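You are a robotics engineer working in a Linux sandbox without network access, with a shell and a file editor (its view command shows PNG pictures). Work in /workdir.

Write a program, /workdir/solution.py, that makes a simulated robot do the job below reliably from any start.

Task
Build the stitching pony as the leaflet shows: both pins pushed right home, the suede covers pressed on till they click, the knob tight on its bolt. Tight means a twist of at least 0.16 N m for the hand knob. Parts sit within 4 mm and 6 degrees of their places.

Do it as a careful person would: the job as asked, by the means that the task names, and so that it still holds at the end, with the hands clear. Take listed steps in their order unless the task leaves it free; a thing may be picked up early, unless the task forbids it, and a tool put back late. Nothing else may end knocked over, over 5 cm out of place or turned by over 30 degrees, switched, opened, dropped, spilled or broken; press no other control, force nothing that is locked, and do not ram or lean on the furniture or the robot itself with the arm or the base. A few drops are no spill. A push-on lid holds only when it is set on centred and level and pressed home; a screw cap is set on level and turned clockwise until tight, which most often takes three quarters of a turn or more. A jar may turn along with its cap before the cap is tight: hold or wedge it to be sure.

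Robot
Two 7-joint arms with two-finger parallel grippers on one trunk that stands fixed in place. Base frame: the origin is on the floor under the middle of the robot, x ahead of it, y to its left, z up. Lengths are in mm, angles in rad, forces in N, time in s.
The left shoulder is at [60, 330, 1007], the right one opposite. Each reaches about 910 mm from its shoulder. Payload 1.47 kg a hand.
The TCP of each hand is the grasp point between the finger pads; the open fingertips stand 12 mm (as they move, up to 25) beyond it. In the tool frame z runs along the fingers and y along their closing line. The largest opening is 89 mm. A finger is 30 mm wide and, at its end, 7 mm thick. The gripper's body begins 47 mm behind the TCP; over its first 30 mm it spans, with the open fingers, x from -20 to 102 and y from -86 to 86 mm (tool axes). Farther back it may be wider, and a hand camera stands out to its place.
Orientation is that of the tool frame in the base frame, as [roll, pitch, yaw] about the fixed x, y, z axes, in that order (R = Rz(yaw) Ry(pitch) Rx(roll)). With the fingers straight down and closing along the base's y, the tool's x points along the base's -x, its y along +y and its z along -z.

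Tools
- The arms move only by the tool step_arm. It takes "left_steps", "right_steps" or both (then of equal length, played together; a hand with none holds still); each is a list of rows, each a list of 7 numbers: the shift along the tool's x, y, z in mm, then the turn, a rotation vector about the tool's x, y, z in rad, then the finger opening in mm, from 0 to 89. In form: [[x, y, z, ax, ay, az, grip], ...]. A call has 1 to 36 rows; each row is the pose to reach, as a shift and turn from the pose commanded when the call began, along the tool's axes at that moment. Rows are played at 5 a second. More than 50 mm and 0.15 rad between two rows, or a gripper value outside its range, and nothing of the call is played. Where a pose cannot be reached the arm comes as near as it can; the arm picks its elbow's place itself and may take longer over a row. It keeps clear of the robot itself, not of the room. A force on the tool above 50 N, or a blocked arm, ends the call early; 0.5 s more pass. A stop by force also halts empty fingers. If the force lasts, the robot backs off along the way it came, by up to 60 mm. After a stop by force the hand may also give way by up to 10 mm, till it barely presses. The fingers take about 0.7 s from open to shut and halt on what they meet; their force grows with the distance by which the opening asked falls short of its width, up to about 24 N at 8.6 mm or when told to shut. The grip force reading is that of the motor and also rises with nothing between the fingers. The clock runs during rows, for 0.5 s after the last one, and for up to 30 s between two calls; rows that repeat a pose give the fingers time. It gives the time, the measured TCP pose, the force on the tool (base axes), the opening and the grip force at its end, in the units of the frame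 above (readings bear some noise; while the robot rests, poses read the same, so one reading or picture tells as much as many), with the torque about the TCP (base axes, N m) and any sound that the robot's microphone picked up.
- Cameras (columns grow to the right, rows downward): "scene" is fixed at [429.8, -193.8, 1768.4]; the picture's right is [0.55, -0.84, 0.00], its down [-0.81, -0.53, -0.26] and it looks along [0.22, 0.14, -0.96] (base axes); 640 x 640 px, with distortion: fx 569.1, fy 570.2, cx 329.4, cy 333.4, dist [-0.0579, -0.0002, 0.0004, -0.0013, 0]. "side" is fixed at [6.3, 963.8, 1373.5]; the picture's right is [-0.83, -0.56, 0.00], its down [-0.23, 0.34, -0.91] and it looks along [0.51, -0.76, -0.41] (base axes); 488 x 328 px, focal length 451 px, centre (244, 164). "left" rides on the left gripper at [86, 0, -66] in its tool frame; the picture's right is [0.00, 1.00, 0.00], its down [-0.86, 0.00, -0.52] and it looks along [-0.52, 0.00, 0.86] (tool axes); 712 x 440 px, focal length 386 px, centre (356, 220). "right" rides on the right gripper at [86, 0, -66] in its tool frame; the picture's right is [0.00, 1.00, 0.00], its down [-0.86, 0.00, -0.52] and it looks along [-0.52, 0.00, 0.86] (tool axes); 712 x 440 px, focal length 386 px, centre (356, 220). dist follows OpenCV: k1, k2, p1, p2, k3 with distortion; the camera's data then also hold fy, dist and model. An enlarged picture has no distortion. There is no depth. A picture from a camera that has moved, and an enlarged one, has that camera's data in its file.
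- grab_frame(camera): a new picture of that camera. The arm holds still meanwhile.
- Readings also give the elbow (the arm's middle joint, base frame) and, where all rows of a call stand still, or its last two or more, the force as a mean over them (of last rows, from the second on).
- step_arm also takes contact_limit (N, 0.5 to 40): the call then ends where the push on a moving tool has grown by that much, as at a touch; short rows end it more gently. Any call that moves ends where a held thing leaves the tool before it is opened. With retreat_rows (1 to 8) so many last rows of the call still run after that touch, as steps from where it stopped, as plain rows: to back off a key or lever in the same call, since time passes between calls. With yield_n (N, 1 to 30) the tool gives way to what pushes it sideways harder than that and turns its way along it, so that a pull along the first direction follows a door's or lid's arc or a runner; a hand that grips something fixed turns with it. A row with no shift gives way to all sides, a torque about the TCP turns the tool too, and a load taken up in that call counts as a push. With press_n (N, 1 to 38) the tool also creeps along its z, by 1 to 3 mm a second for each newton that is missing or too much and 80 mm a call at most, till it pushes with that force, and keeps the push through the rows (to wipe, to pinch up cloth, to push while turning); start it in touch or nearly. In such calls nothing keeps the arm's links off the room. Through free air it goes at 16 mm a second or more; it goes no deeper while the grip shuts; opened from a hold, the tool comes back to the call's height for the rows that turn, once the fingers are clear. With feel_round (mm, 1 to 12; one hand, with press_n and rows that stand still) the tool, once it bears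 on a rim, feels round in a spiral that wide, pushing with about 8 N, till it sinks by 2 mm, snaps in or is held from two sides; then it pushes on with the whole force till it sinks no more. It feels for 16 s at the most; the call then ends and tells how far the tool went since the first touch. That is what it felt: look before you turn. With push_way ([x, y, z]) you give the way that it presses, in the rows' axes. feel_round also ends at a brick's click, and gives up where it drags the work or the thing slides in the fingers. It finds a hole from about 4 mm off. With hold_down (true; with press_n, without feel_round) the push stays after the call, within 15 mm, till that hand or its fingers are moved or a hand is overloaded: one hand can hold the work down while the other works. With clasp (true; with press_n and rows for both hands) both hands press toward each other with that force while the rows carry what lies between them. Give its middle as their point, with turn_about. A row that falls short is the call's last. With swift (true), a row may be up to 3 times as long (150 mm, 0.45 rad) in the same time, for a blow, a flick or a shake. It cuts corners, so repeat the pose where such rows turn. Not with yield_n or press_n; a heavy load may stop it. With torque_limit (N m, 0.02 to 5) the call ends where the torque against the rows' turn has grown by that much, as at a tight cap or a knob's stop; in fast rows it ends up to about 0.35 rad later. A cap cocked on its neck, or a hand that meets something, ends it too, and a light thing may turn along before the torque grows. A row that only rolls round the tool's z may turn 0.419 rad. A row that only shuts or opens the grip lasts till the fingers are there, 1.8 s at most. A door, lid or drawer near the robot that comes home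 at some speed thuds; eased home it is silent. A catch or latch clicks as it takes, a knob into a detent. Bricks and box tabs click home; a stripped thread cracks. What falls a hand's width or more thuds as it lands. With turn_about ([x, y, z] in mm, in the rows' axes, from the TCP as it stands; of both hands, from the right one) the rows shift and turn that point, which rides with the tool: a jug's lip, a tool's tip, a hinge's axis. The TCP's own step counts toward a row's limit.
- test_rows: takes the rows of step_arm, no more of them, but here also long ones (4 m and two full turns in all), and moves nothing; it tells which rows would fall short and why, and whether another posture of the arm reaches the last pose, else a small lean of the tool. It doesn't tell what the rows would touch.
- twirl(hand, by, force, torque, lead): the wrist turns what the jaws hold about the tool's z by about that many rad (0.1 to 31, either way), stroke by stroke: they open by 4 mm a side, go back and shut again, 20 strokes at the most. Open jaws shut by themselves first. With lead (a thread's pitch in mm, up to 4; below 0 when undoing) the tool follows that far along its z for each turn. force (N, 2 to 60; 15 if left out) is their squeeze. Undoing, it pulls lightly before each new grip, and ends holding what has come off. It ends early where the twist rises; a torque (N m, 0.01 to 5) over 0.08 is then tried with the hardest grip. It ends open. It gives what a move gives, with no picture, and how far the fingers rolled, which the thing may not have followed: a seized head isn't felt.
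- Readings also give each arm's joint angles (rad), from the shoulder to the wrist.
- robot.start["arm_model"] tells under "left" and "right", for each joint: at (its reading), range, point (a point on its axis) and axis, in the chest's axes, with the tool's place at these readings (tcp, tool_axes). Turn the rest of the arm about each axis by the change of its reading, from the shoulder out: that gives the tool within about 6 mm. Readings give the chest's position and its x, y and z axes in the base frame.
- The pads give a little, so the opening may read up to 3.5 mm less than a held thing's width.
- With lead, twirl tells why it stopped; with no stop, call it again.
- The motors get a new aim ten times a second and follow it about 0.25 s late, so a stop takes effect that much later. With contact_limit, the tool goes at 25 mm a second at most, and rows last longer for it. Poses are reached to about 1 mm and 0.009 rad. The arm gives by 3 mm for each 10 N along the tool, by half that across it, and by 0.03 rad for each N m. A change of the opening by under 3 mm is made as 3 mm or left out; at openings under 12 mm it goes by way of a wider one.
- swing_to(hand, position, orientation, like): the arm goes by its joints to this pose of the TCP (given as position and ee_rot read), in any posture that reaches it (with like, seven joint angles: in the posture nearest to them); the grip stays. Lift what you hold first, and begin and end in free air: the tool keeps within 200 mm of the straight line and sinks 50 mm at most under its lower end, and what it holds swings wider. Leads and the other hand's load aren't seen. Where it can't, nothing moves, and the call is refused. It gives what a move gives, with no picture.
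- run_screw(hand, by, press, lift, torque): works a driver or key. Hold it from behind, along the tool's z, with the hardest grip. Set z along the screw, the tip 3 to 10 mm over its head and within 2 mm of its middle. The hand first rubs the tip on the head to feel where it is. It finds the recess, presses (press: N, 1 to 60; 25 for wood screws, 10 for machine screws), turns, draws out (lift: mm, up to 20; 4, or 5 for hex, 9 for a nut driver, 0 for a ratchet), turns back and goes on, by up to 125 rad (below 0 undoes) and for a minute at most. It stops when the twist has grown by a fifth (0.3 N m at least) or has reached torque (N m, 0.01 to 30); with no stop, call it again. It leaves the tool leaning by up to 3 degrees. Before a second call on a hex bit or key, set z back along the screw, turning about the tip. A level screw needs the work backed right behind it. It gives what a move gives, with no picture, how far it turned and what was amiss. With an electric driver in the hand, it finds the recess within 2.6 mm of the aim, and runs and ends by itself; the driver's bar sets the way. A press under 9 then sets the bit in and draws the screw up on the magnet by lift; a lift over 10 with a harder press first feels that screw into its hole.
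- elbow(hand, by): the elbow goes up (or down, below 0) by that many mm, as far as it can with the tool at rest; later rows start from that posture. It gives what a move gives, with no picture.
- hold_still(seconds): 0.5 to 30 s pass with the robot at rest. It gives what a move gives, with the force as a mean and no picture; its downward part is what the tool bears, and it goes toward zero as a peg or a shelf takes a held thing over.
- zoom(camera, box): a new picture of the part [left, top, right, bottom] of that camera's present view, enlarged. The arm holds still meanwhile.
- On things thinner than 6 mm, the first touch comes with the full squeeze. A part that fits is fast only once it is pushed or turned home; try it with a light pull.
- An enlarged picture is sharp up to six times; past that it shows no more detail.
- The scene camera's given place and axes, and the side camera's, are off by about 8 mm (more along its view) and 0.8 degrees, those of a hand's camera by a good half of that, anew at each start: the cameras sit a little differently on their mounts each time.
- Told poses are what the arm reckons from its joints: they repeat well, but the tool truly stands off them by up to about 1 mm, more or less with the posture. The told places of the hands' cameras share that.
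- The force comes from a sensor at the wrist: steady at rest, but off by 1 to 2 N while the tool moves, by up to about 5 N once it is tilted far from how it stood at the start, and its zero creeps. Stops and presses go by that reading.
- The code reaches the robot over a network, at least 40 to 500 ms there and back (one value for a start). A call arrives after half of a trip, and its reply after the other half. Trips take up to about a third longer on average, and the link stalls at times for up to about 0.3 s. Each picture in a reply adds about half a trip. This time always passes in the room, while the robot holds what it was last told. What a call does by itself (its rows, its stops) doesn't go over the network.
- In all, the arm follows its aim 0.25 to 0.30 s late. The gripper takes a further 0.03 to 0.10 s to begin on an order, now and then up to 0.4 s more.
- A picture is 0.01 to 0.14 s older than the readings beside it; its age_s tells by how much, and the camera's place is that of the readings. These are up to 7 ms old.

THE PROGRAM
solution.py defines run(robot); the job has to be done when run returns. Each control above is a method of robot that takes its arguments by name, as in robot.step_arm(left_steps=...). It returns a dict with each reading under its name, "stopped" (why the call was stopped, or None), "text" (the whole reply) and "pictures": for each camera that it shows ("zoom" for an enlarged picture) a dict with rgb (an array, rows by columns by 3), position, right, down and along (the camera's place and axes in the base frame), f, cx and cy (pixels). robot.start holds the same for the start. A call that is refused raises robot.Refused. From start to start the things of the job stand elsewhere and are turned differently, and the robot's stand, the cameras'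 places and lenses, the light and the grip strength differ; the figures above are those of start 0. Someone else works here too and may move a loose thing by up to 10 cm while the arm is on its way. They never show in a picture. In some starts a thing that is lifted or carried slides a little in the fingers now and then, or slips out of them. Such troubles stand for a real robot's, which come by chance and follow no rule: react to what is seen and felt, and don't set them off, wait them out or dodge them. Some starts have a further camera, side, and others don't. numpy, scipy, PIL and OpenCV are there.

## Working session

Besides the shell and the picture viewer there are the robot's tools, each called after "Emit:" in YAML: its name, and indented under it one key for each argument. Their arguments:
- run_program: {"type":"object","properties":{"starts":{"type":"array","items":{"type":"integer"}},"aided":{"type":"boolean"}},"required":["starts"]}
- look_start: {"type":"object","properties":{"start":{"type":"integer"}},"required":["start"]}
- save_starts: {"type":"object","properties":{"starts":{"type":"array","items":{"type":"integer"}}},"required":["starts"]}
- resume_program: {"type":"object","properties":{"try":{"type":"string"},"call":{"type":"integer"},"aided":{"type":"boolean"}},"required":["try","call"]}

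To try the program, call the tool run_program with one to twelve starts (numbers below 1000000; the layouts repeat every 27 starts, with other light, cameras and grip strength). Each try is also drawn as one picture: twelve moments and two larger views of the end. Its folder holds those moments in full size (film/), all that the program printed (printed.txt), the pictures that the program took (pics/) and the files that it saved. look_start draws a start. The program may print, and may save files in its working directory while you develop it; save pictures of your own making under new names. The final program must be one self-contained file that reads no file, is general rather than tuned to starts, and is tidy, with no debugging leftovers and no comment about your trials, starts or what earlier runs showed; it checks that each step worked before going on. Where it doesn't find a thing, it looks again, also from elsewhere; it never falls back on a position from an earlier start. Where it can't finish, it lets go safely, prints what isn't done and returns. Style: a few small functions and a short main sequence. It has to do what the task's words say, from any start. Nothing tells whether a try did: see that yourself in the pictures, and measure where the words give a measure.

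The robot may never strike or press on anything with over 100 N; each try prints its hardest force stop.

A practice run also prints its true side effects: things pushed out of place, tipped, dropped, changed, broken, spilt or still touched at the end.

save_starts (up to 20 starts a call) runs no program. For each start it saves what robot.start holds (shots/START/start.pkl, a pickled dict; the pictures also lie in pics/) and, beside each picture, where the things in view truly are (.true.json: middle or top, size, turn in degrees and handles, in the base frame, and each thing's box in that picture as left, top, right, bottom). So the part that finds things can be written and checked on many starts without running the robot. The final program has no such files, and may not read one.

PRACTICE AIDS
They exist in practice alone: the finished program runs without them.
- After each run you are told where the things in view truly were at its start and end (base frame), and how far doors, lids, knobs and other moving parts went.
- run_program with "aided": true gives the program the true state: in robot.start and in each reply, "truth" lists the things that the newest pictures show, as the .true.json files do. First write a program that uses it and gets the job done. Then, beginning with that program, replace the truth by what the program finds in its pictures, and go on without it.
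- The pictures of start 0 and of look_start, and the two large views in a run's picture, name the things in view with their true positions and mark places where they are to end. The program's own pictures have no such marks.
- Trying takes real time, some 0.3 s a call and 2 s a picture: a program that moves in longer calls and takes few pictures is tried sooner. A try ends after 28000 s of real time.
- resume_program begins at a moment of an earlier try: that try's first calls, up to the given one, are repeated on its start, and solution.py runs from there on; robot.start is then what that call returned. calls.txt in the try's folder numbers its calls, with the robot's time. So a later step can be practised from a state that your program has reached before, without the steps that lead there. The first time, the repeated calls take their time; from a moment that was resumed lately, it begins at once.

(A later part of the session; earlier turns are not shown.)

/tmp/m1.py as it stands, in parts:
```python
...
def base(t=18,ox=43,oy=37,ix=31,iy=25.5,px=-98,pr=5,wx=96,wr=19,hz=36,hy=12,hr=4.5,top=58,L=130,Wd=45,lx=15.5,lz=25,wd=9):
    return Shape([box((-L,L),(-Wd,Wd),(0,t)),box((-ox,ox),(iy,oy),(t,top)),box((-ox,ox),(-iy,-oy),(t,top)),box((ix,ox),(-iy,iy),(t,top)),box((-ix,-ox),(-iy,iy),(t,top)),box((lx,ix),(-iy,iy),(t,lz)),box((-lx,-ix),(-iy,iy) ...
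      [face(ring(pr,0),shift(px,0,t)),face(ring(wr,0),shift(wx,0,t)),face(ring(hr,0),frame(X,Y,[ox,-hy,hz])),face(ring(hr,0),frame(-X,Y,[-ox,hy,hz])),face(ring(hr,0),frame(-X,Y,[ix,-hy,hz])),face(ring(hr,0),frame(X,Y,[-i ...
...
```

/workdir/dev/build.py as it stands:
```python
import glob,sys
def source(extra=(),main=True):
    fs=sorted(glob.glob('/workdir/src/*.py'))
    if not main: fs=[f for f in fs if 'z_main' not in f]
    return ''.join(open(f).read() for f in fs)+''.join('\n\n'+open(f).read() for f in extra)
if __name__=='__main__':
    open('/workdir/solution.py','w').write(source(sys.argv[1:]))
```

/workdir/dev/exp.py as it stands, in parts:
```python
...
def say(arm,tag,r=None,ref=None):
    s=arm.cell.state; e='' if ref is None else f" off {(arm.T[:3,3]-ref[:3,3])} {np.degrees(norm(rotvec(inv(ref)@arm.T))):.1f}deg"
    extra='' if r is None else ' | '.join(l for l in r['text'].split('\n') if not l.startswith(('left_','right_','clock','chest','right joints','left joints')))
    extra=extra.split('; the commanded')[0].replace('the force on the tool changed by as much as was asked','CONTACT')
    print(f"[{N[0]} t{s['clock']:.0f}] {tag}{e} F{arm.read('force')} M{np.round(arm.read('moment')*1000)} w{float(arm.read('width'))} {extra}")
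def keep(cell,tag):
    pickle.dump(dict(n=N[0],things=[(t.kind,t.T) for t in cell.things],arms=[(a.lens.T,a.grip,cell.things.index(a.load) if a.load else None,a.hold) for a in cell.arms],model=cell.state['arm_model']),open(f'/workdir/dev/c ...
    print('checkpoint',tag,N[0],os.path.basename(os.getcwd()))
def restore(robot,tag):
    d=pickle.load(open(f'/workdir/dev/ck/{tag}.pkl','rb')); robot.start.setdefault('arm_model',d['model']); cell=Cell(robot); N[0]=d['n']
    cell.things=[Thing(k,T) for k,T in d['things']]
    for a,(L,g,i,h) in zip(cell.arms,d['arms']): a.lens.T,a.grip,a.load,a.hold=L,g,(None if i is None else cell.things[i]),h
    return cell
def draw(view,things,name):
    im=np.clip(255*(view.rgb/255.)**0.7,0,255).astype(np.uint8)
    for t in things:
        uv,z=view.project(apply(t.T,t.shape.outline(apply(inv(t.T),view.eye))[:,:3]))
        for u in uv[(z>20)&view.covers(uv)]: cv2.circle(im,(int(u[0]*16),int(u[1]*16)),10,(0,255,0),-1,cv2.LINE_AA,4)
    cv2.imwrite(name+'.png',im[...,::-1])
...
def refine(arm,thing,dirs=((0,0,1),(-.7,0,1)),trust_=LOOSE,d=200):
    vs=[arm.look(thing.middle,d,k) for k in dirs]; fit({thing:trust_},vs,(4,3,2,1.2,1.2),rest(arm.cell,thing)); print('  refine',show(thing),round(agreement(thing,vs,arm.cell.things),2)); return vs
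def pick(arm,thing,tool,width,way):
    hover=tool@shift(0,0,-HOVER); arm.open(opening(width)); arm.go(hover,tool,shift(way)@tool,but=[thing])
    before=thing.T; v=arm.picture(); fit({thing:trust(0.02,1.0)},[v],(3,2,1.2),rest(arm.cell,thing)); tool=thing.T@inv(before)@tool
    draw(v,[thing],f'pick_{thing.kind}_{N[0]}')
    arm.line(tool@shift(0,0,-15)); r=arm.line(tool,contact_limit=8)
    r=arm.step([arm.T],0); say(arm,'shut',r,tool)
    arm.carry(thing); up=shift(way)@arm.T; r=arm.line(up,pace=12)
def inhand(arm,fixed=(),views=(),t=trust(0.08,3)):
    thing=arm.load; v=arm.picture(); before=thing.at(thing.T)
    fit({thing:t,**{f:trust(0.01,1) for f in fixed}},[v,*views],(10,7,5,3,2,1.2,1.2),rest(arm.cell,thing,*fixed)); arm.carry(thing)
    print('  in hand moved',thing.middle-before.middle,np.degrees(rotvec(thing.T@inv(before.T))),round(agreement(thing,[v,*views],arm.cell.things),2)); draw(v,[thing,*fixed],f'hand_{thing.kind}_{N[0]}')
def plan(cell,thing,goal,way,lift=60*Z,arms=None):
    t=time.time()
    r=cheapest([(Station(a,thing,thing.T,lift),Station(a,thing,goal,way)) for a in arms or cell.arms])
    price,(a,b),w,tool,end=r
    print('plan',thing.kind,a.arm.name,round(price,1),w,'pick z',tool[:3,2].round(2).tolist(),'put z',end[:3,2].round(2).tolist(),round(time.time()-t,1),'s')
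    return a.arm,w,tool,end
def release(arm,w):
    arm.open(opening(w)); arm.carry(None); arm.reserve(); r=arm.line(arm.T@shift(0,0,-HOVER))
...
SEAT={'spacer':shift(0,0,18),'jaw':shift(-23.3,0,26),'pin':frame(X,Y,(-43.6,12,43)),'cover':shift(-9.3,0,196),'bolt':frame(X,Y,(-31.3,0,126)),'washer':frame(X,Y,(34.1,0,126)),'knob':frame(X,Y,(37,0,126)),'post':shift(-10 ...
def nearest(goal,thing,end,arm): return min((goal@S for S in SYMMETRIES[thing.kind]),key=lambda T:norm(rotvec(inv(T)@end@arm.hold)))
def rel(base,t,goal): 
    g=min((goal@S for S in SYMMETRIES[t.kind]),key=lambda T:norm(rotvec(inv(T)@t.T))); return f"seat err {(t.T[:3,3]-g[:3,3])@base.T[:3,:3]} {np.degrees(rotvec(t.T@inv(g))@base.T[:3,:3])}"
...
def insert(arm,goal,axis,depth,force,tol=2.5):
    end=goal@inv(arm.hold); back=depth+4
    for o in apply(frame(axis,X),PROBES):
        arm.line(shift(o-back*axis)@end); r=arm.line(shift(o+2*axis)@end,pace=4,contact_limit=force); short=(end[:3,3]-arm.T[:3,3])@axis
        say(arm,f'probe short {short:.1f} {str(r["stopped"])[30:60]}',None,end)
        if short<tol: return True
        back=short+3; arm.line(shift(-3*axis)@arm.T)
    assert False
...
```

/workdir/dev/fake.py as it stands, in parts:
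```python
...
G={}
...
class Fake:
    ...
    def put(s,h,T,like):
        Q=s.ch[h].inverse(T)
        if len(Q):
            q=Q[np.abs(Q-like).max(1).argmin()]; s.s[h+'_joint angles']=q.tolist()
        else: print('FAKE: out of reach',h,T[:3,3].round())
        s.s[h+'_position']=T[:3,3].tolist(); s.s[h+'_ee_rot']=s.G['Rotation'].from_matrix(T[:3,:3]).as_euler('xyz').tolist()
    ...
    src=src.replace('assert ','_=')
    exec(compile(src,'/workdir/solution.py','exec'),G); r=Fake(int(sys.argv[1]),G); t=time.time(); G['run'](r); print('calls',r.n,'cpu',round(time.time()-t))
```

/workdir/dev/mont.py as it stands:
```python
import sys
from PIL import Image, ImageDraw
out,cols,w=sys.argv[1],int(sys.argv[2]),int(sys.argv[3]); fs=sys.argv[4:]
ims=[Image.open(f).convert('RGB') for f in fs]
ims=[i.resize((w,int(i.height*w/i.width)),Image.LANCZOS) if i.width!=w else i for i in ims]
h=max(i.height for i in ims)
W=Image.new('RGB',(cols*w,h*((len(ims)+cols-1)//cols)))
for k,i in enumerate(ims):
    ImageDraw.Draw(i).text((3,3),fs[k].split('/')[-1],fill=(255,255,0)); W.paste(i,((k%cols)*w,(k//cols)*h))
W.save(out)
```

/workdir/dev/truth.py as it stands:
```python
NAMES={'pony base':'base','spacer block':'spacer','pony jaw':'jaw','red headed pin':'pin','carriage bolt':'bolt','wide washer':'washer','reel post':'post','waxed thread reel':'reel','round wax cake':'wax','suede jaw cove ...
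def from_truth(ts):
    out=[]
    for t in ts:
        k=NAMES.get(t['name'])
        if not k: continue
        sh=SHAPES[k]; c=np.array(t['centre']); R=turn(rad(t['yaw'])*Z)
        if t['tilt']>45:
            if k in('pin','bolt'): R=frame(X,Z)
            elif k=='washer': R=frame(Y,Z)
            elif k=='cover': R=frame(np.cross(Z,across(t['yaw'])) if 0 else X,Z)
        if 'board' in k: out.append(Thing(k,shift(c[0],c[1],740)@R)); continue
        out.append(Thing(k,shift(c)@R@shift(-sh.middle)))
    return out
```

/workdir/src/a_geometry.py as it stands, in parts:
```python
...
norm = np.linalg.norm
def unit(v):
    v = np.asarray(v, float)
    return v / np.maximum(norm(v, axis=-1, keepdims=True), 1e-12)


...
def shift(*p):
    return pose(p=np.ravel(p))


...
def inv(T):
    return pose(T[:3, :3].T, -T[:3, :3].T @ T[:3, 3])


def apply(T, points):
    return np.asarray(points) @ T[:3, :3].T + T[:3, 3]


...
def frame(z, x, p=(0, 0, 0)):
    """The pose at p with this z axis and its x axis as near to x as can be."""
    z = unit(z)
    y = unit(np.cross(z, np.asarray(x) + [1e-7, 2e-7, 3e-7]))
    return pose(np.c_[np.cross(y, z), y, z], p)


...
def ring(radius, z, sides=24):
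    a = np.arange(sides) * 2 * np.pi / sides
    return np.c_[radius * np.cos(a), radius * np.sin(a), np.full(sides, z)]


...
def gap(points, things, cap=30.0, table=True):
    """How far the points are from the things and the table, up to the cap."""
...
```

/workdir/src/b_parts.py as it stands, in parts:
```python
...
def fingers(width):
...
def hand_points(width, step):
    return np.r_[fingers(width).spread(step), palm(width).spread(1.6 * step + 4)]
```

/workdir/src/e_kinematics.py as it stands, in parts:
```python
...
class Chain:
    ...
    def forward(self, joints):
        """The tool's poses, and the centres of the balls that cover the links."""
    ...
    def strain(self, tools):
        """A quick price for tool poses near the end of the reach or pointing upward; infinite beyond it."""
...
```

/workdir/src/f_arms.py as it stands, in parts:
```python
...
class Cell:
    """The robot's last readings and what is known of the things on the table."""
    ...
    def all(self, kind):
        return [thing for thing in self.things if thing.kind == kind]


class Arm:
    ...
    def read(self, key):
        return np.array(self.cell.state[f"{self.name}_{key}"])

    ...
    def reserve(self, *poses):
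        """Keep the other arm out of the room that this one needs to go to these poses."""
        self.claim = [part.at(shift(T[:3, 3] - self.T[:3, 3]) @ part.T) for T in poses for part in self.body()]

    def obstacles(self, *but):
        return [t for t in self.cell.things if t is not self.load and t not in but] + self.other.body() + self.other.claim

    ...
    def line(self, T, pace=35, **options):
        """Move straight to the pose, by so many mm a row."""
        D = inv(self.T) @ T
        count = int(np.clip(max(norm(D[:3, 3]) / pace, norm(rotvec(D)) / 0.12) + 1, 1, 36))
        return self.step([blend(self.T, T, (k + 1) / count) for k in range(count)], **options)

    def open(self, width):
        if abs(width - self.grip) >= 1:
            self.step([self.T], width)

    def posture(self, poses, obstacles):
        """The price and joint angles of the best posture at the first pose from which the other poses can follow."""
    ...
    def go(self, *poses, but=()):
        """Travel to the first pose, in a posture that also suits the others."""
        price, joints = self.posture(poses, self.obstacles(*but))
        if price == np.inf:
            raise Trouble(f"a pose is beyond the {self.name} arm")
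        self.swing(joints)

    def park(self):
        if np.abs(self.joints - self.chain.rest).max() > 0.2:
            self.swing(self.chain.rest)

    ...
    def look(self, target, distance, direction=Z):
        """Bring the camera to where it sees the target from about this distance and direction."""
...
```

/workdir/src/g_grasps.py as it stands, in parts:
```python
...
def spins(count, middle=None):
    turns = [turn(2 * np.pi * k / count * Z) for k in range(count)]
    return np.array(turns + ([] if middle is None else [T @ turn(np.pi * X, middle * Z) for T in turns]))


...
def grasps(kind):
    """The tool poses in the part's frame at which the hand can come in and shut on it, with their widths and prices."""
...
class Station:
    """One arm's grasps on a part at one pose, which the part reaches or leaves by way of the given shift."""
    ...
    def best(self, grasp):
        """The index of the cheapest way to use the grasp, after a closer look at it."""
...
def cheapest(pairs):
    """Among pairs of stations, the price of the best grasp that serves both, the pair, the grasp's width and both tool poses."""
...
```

View /tmp/a.png

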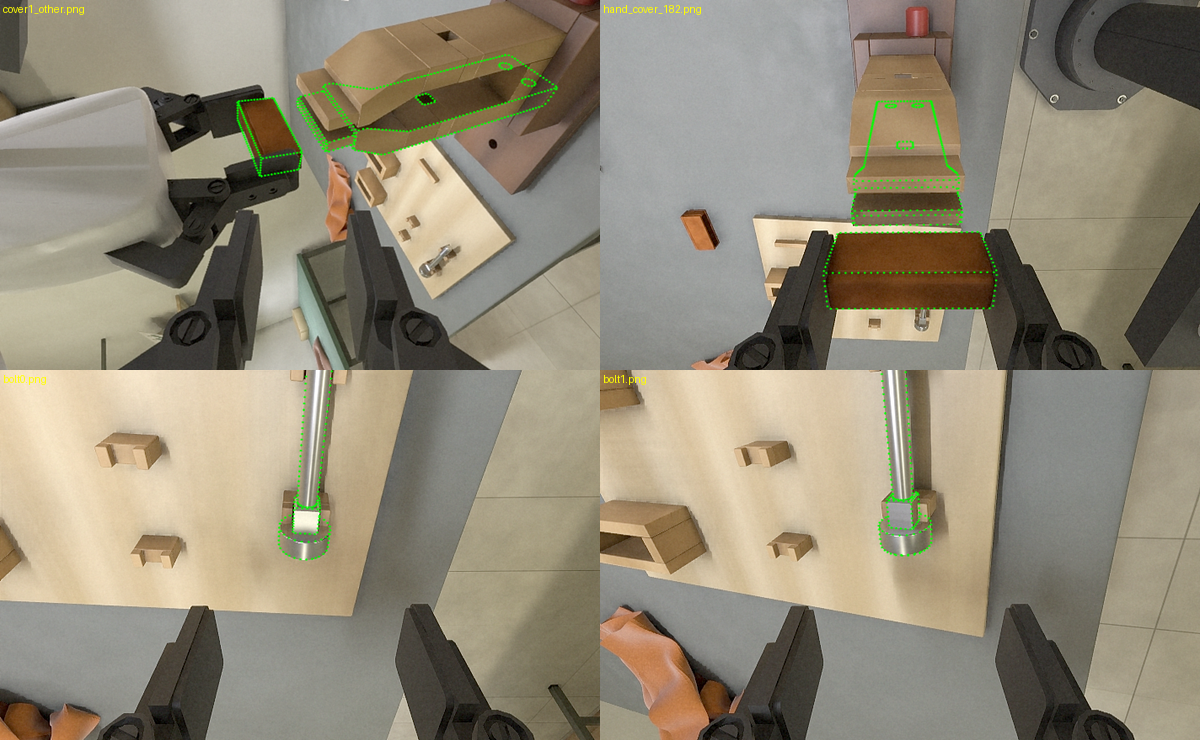

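```bash
cd /workdir
cat >> dev/exp.py <<'EOF'
def poke(arm,point,axis,width=0):
    pts=fingers(width).corners; best=(np.inf,)
    for z in [axis]+list(apply(frame(axis,X),np.r_[ring(.35,1,8),ring(.7,1,8)])):
        for S in spins(12):
            T=frame(z,X)@S; P=apply(T,pts); lead=P@axis; T=shift(point-P[lead>lead.max()-.4].mean(0))@T
            if gap(apply(shift(-6*axis)@T,hand_points(width,8)),arm.obstacles()).min()<4.5 or arm.chain.strain(T)==np.inf: continue
            p=arm.posture([shift(-40*axis)@T,T],arm.obstacles())[0]+3*(1-unit(z)@axis)-T[2,0]*.5
            if p<best[0]: best=(p,T)
    T=best[1]; print('poke',best[0],T[:3,2]); arm.open(width); arm.go(shift(-40*axis)@T,T); arm.line(shift(-12*axis)@T); return T
EOF
cat > /tmp/e8.py <<'EOF'
def run(robot):
    cell=restore(robot,'cover1'); base=cell.all('base')[0]; ax=base.T[:3,0]
    arm=cell.left; bolt=cell.all('bolt')[0]; arm.other.park(); refine(arm,bolt)
    goal=base.T@SEAT['bolt']@shift(0,0,-5); way=-95*goal[:3,2]
    arm,w,tool,end=plan(cell,bolt,goal,way,arms=[arm]); pick(arm,bolt,tool,w,60*Z); goal=nearest(goal,bolt,end,arm); spin=inv(base.T)@goal
    arm.go(shift(way)@end,end,but=[base]); arm.reserve(end,shift(way/2)@end); v=arm.other.look(apply(goal,(0,0,-45)),170,np.array([-1,0,.4])); inhand(arm,[base],[v]); draw(v,[bolt,base],f'bolt_other')
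    insert(arm,base.T@spin,ax,82,3); release(arm,w); arm.other.park()
    T=poke(arm,apply(base.T@SEAT['bolt'],(0,0,-10)),ax)
    for d in (3,1,0,-1,-2):
        r=arm.line(shift(-d*ax)@T,pace=2,contact_limit=2.5); say(arm,f'poke {d}',r,T)
        if r['stopped']: break
    bolt.T=base.T@SEAT['bolt']; keep(cell,'bolt')
    arm=cell.right; washer=cell.all('washer')[0]; refine(arm,washer); goal=bolt.T@shift(0,0,65.4+6.5); way=28*ax
    arm,w,tool,end=plan(cell,washer,goal,way,arms=[arm]); pick(arm,washer,tool,w,60*Z); spin=inv(bolt.T)@nearest(goal,washer,end,arm)
    arm.go(shift(way)@end,end,but=[bolt]); inhand(arm,[bolt]); print(rel(base,bolt,base.T@SEAT['bolt'])); insert(arm,bolt.T@spin,-ax,18,4); release(arm,w); keep(cell,'washer')
    knob=cell.all('knob')[0]; vs=refine(arm,knob); draw(vs[1],[knob],'knob0'); goal=bolt.T@shift(0,0,80); way=20*ax; G=grasps('knob')[0]; only=(G[:,2,2]<-.99)&(norm(G[:,:2,3],axis=1)<1)
    price,_,w,tool,end=cheapest([(Station(arm,knob,knob.T,60*Z,only),Station(arm,knob,goal,way,only))]); pick(arm,knob,tool,w,60*Z)
    end=frame(-ax,Z,end[:3,3]); arm.go(shift(way)@end,end,but=[bolt]); inhand(arm,[bolt]); keep(cell,'knobheld')
    end=shift(bolt.T[:3,3]+bolt.T[:3,2]*85.5-apply(end@arm.hold,(0,0,0)))@end
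    arm.line(shift(4*ax)@end); r=arm.line(shift(-20*ax)@end,pace=2,contact_limit=5); say(arm,'knob touch',r,end); keep(cell,'knobon')
EOF
python3 dev/build.py dev/exp.py /tmp/e8.py; python3 - <<'EOF'
s=open('/workdir/dev/fake.py').read()
s=s.replace("    exec(compile(src","    src=src.replace('cell=Cell(robot); N[0]','cell=Cell(robot); [robot.put(a.name,a.chain.forward(a.chain.rest)[0],a.chain.rest) for a in cell.arms]; cell.state.update(robot.s); N[0]')\n    exec(compile(src")
open('/workdir/dev/fake.py','w').write(s)
EOF
python3 dev/fake.py 17 2>&1 | cut -c1-150 | tail -7
```

```text
                                                                                                   ~~~~~~~~^^^
  File "/workdir/solution.py", line 952, in run
    T=poke(arm,apply(base.T@SEAT['bolt'],(0,0,-10)),ax)
  File "/workdir/solution.py", line 942, in poke
    T=best[1]; print('poke',best[0],T[:3,2]); arm.open(width); arm.go(shift(-40*axis)@T,T); arm.line(shift(-12*axis)@T); return T
      ~~~~^^^
IndexError: tuple index out of range
```

```bash
cd /workdir; sed -i "s/^    T=poke(arm,apply/    bolt.T=base.T@SEAT['bolt']; T=poke(arm,apply/" /tmp/e8.py; python3 dev/build.py dev/exp.py /tmp/e8.py;python3 dev/fake.py 17 2>&1 | cut -c1-150 | tail -4
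```

```text
checkpoint knobheld 258 fake
[260 t104] knob touch off [ 0. 20.  0.] 0.0deg F[0. 0. 0.] M[0. 0. 0.] w20.0 
checkpoint knobon 260 fake
calls 61 cpu 14
```

Emit:
resume_program:
  try: "019_start17"
  call: 199

```text
start 17: the program ran to its end; ended at 511 s after 71 calls; force stops 0; side effects: sp bolt is still touched; sp knob is still touched; picture: runs/020_start17/film.png
truly, at the start (base frame, mm): pony base middle [715.0, -50.0, 769.0], turned -90.0 degrees; spacer block middle [812.0, -106.0, 768.0], turned -56.0 degrees; pony jaw middle [750.0, 296.0, 844.0], turned -94.0 degrees; red headed pin middle [640.0, 290.0, 765.0], turned 174.0 degrees; pony jaw middle [695.0, 243.0, 844.0], turned 125.0 degrees; red headed pin middle [590.0, -383.0, 765.0], turned 178.0 degrees; carriage bolt middle [567.0, 256.0, 765.0], turned 54.0 degrees; wide washer middle [670.0, -265.0, 763.0], turned -180.0 degrees; reel post middle [670.0, -420.0, 784.0], turned 90.0 degrees; waxed thread reel middle [745.0, -428.0, 772.0], turned -49.0 degrees; round wax cake middle [762.0, -361.0, 762.0], turned 178.0 degrees; suede jaw cover middle [852.0, 129.0, 747.0], turned -179.0 degrees; suede jaw cover middle [654.0, 155.0, 761.0], turned -94.0 degrees; hand knob middle [667.0, -365.0, 762.0], turned 173.0 degrees; jaw board middle [661.0, 240.0, 758.0], turned -94.0 degrees
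truly, at the end (base frame, mm): pony base middle [596.0, -56.0, 769.0], turned -90.0 degrees; spacer block middle [596.0, -56.0, 786.0], turned -90.0 degrees; pony jaw middle [597.0, -40.0, 861.0], turned -91.0 degrees; red headed pin middle [608.0, -39.0, 783.0], turned 179.0 degrees; pony jaw middle [596.0, -72.0, 861.0], turned 89.0 degrees; red headed pin middle [583.0, -73.0, 782.0], turned 0.0 degrees; carriage bolt middle [597.0, -57.0, 865.0], turned -106.0 degrees; wide washer middle [596.0, -91.0, 864.0], turned -179.0 degrees; reel post middle [668.0, -420.0, 784.0], turned 90.0 degrees; waxed thread reel middle [743.0, -428.0, 772.0], turned -49.0 degrees; round wax cake middle [760.0, -361.0, 762.0], turned 178.0 degrees; suede jaw cover middle [852.0, 129.0, 747.0], turned -179.0 degrees; suede jaw cover middle [598.0, -49.0, 949.0], turned -91.0 degrees; hand knob middle [595.0, -111.0, 865.0], turned 178.0 degrees; pony parts board middle [683.0, -340.0, 754.0], turned -90.0 degrees; jaw board middle [661.0, 240.0, 758.0], turned -94.0 degrees
  refine bolt [566.7 256.5 765.5] rot [ 67.  -71.6  65.7] 0.81
plan bolt left 4.2 22 pick z [-0.04, -0.49, -0.87] put z [0.0, -0.5, -0.87] 4.6 s
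[211 t396] shut off [-0.  -0.2 -0.4] 0.5deg F[0.  0.  1.1] M[ 90. -10.   0.] w22.0 
  in hand moved [ 0.  -1.8 -0.5] [-0.4 -0.7 -0.7] 0.79
[218 t416] probe short -2.6  off [ 0.5 -2.6 -1.1] 0.2deg F[-0.2 -0.1  0.6] M[100. -10. -10.] w22.0 
poke -0.0833724878780614 [ 0. -1.  0.]
[225 t435] poke 3 off [0.4 3.4 0.1] 0.3deg F[0.5 0.1 0.9] M[160.  20. -90.] w0.0 
[226 t436] poke 1 off [-0.2  0.7  0. ] 0.2deg F[0.6 0.3 0.6] M[ 150.   20. -110.] w0.0 
[227 t437] poke 0 off [0.  0.4 0. ] 0.2deg F[0.  1.  0.9] M[ 150.   20. -130.] w0.0 
[228 t438] poke -1 off [ 0.1 -0.1  0. ] 0.5deg F[0.8 1.9 1. ] M[ 150.   20. -110.] w0.0 
[229 t438] poke -2 off [-0.1 -2.7  0.2] 0.4deg F[1.1 1.7 1.1] M[140.  20. -70.] w0.0 
checkpoint bolt 229 020_start17
  refine washer [ 668.2 -264.7  765.6] rot [-72.  -69.1 -70.6] 0.81
plan washer right 5.8 27.4 pick z [-0.01, -0.28, -0.96] put z [0.48, 0.26, -0.84] 3.0 s
[239 t457] shut off [ 0.8 -0.1  0.5] 0.2deg F[ 1.2 -0.2  2.1] M[110.   0.  10.] w27.3 
  in hand moved [-1.9  0.4  0.4] [0.2 0.  0.6] 0.86
seat err [0. 0. 0.] [0. 0. 0.]
[244 t469] probe short 19.3  the force on the tool changed off [  0.5 -19.3  -0.8] 0.2deg F[-0.1 -1.  -0.1] M[100.   0.  30.] w27.3 
[247 t472] probe short 17.6  the force on the tool changed off [  1.9 -17.6   0.4] 0.5deg F[ 0.  -1.5 -0.2] M[110.  20.  50.] w27.3 
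[250 t476] probe short 16.4  the force on the tool changed off [  0.6 -16.4  -1.5] 0.2deg F[ 0.  -1.   0.1] M[100.  30.  50.] w27.3 
[253 t479] probe short -1.8  off [-1.5  1.8 -1.2] 0.5deg F[ 0.3 -1.9 -0.1] M[130.  10.  70.] w27.3 
checkpoint washer 255 020_start17
  refine knob [ 662.9 -364.8  763.5] rot [  4.6   1.2 172.6] 0.88
[265 t501] shut off [-0.1  0.1  0.3] 0.2deg F[ 0.2 -0.7  0.3] M[120.  40.   0.] w36.4 
  in hand moved [0.  1.3 0.5] [ 3.7 -1.1 -2.1] 0.79
checkpoint knobheld 268 020_start17
[270 t511] knob touch off [ 0.4 11.4  0. ] 0.3deg F[-0.6 -1.1 -0.7] M[-110.  -10.  -20.] w36.0 stopped in row 12 (right hand): CONTACT
checkpoint knobon 270 020_start17
```

```bash
cd /workdir/runs/020*; head -8 printed.txt | cut -c1-150; rm /tmp/a.png; python3 /workdir/dev/mont.py /tmp/a.png 3 500 bolt_other.png hand_*.png knob0.png pick_washer*
```

```text
  refine bolt [566.7 256.5 765.5] rot [ 67.  -71.6  65.7] 0.81
plan bolt left 4.2 22 pick z [-0.04, -0.49, -0.87] put z [0.0, -0.5, -0.87] 4.6 s
[211 t396] shut off [-0.  -0.2 -0.4] 0.5deg F[0.  0.  1.1] M[ 90. -10.   0.] w22.0 
  in hand moved [ 0.  -1.8 -0.5] [-0.4 -0.7 -0.7] 0.79
[218 t416] probe short -2.6  off [ 0.5 -2.6 -1.1] 0.2deg F[-0.2 -0.1  0.6] M[100. -10. -10.] w22.0 
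poke -0.0833724878780614 [ 0. -1.  0.]
[225 t435] poke 3 off [0.4 3.4 0.1] 0.3deg F[0.5 0.1 0.9] M[160.  20. -90.] w0.0 
[226 t436] poke 1 off [-0.2  0.7  0. ] 0.2deg F[0.6 0.3 0.6] M[ 150.   20. -110.] w0.0 
```

View /tmp/a.png

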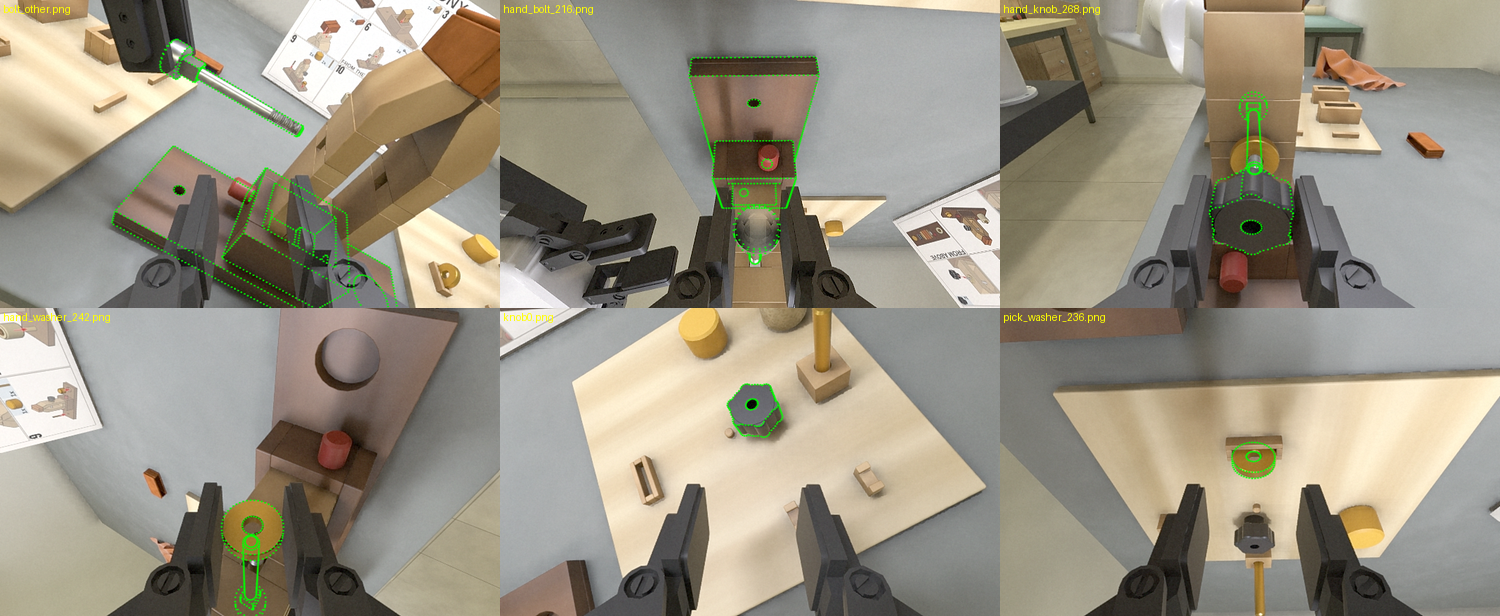

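```bash
cd /workdir && ls -la . src dev && wc -l src/*.py
```

```text
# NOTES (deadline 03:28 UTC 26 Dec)
Leaflet order: 1 base; 2 spacer into socket middle (holes low, along base axis); 3 two jaws (bent inward); 4 two pins from opposite ends;
5 two covers; 6 bolt from the post-hole end ("left"); 7 washer; 8 knob (hub first); 9 wax into recess + post into small hole; 10 reel on post.
Layouts (27): base any yaw; jaws standing/leaning/lying on things; covers lying; spacer sometimes lying; pins sometimes off cradle.
shots/0..19,27,28 saved (layouts 20..26 kept unseen so far). Table z=740, boards' top 749.
.:
total 84
drwxr-xr-x  8 agent agent  4096 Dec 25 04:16 .
drwxr-xr-x 22 root  root   4096 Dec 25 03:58 ..
drwxr-xr-x  4 agent agent  4096 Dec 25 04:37 dev
drwxr-xr-x  2 agent agent  4096 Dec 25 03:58 pics
drwxr-xr-x 20 agent agent  4096 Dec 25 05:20 runs
drwxr-xr-x 24 agent agent  4096 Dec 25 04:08 shots
-rw-r--r--  1 agent agent 49057 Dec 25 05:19 solution.py
drwxr-xr-x  2 agent agent  4096 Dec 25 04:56 src
drwxr-xr-x  3 agent agent  4096 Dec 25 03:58 start0

dev:
total 64
drwxr-xr-x 4 agent agent 4096 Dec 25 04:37 .
drwxr-xr-x 8 agent agent 4096 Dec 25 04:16 ..
drwxr-xr-x 2 agent agent 4096 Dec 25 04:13 __pycache__
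-rw-r--r-- 1 agent agent  334 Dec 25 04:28 build.py
drwxr-xr-x 2 agent agent 4096 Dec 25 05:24 ck
-rw-r--r-- 1 agent agent 4997 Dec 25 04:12 core0.py
-rw-r--r-- 1 agent agent 6427 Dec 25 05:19 exp.py
-rw-r--r-- 1 agent agent 2899 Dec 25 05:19 fake.py
-rw-r--r-- 1 agent agent 7331 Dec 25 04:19 fit0.py
-rw-r--r-- 1 agent agent  272 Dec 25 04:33 lab.py
-rw-r--r-- 1 agent agent  490 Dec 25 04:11 mont.py
-rw-r--r-- 1 agent agent  609 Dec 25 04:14 show.py
-rw-r--r-- 1 agent agent  839 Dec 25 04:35 truth.py

src:
total 64
drwxr-xr-x 2 agent agent  4096 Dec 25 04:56 .
drwxr-xr-x 8 agent agent  4096 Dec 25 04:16 ..
-rw-r--r-- 1 agent agent  8567 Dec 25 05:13 a_geometry.py
-rw-r--r-- 1 agent agent  5136 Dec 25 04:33 b_parts.py
-rw-r--r-- 1 agent agent  6841 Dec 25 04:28 c_vision.py
-rw-r--r-- 1 agent agent  4655 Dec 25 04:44 e_kinematics.py
-rw-r--r-- 1 agent agent 10179 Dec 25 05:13 f_arms.py
-rw-r--r-- 1 agent agent  5258 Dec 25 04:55 g_grasps.py
  234 src/a_geometry.py
  103 src/b_parts.py
  134 src/c_vision.py
   84 src/e_kinematics.py
  200 src/f_arms.py
   97 src/g_grasps.py
  852 total
```

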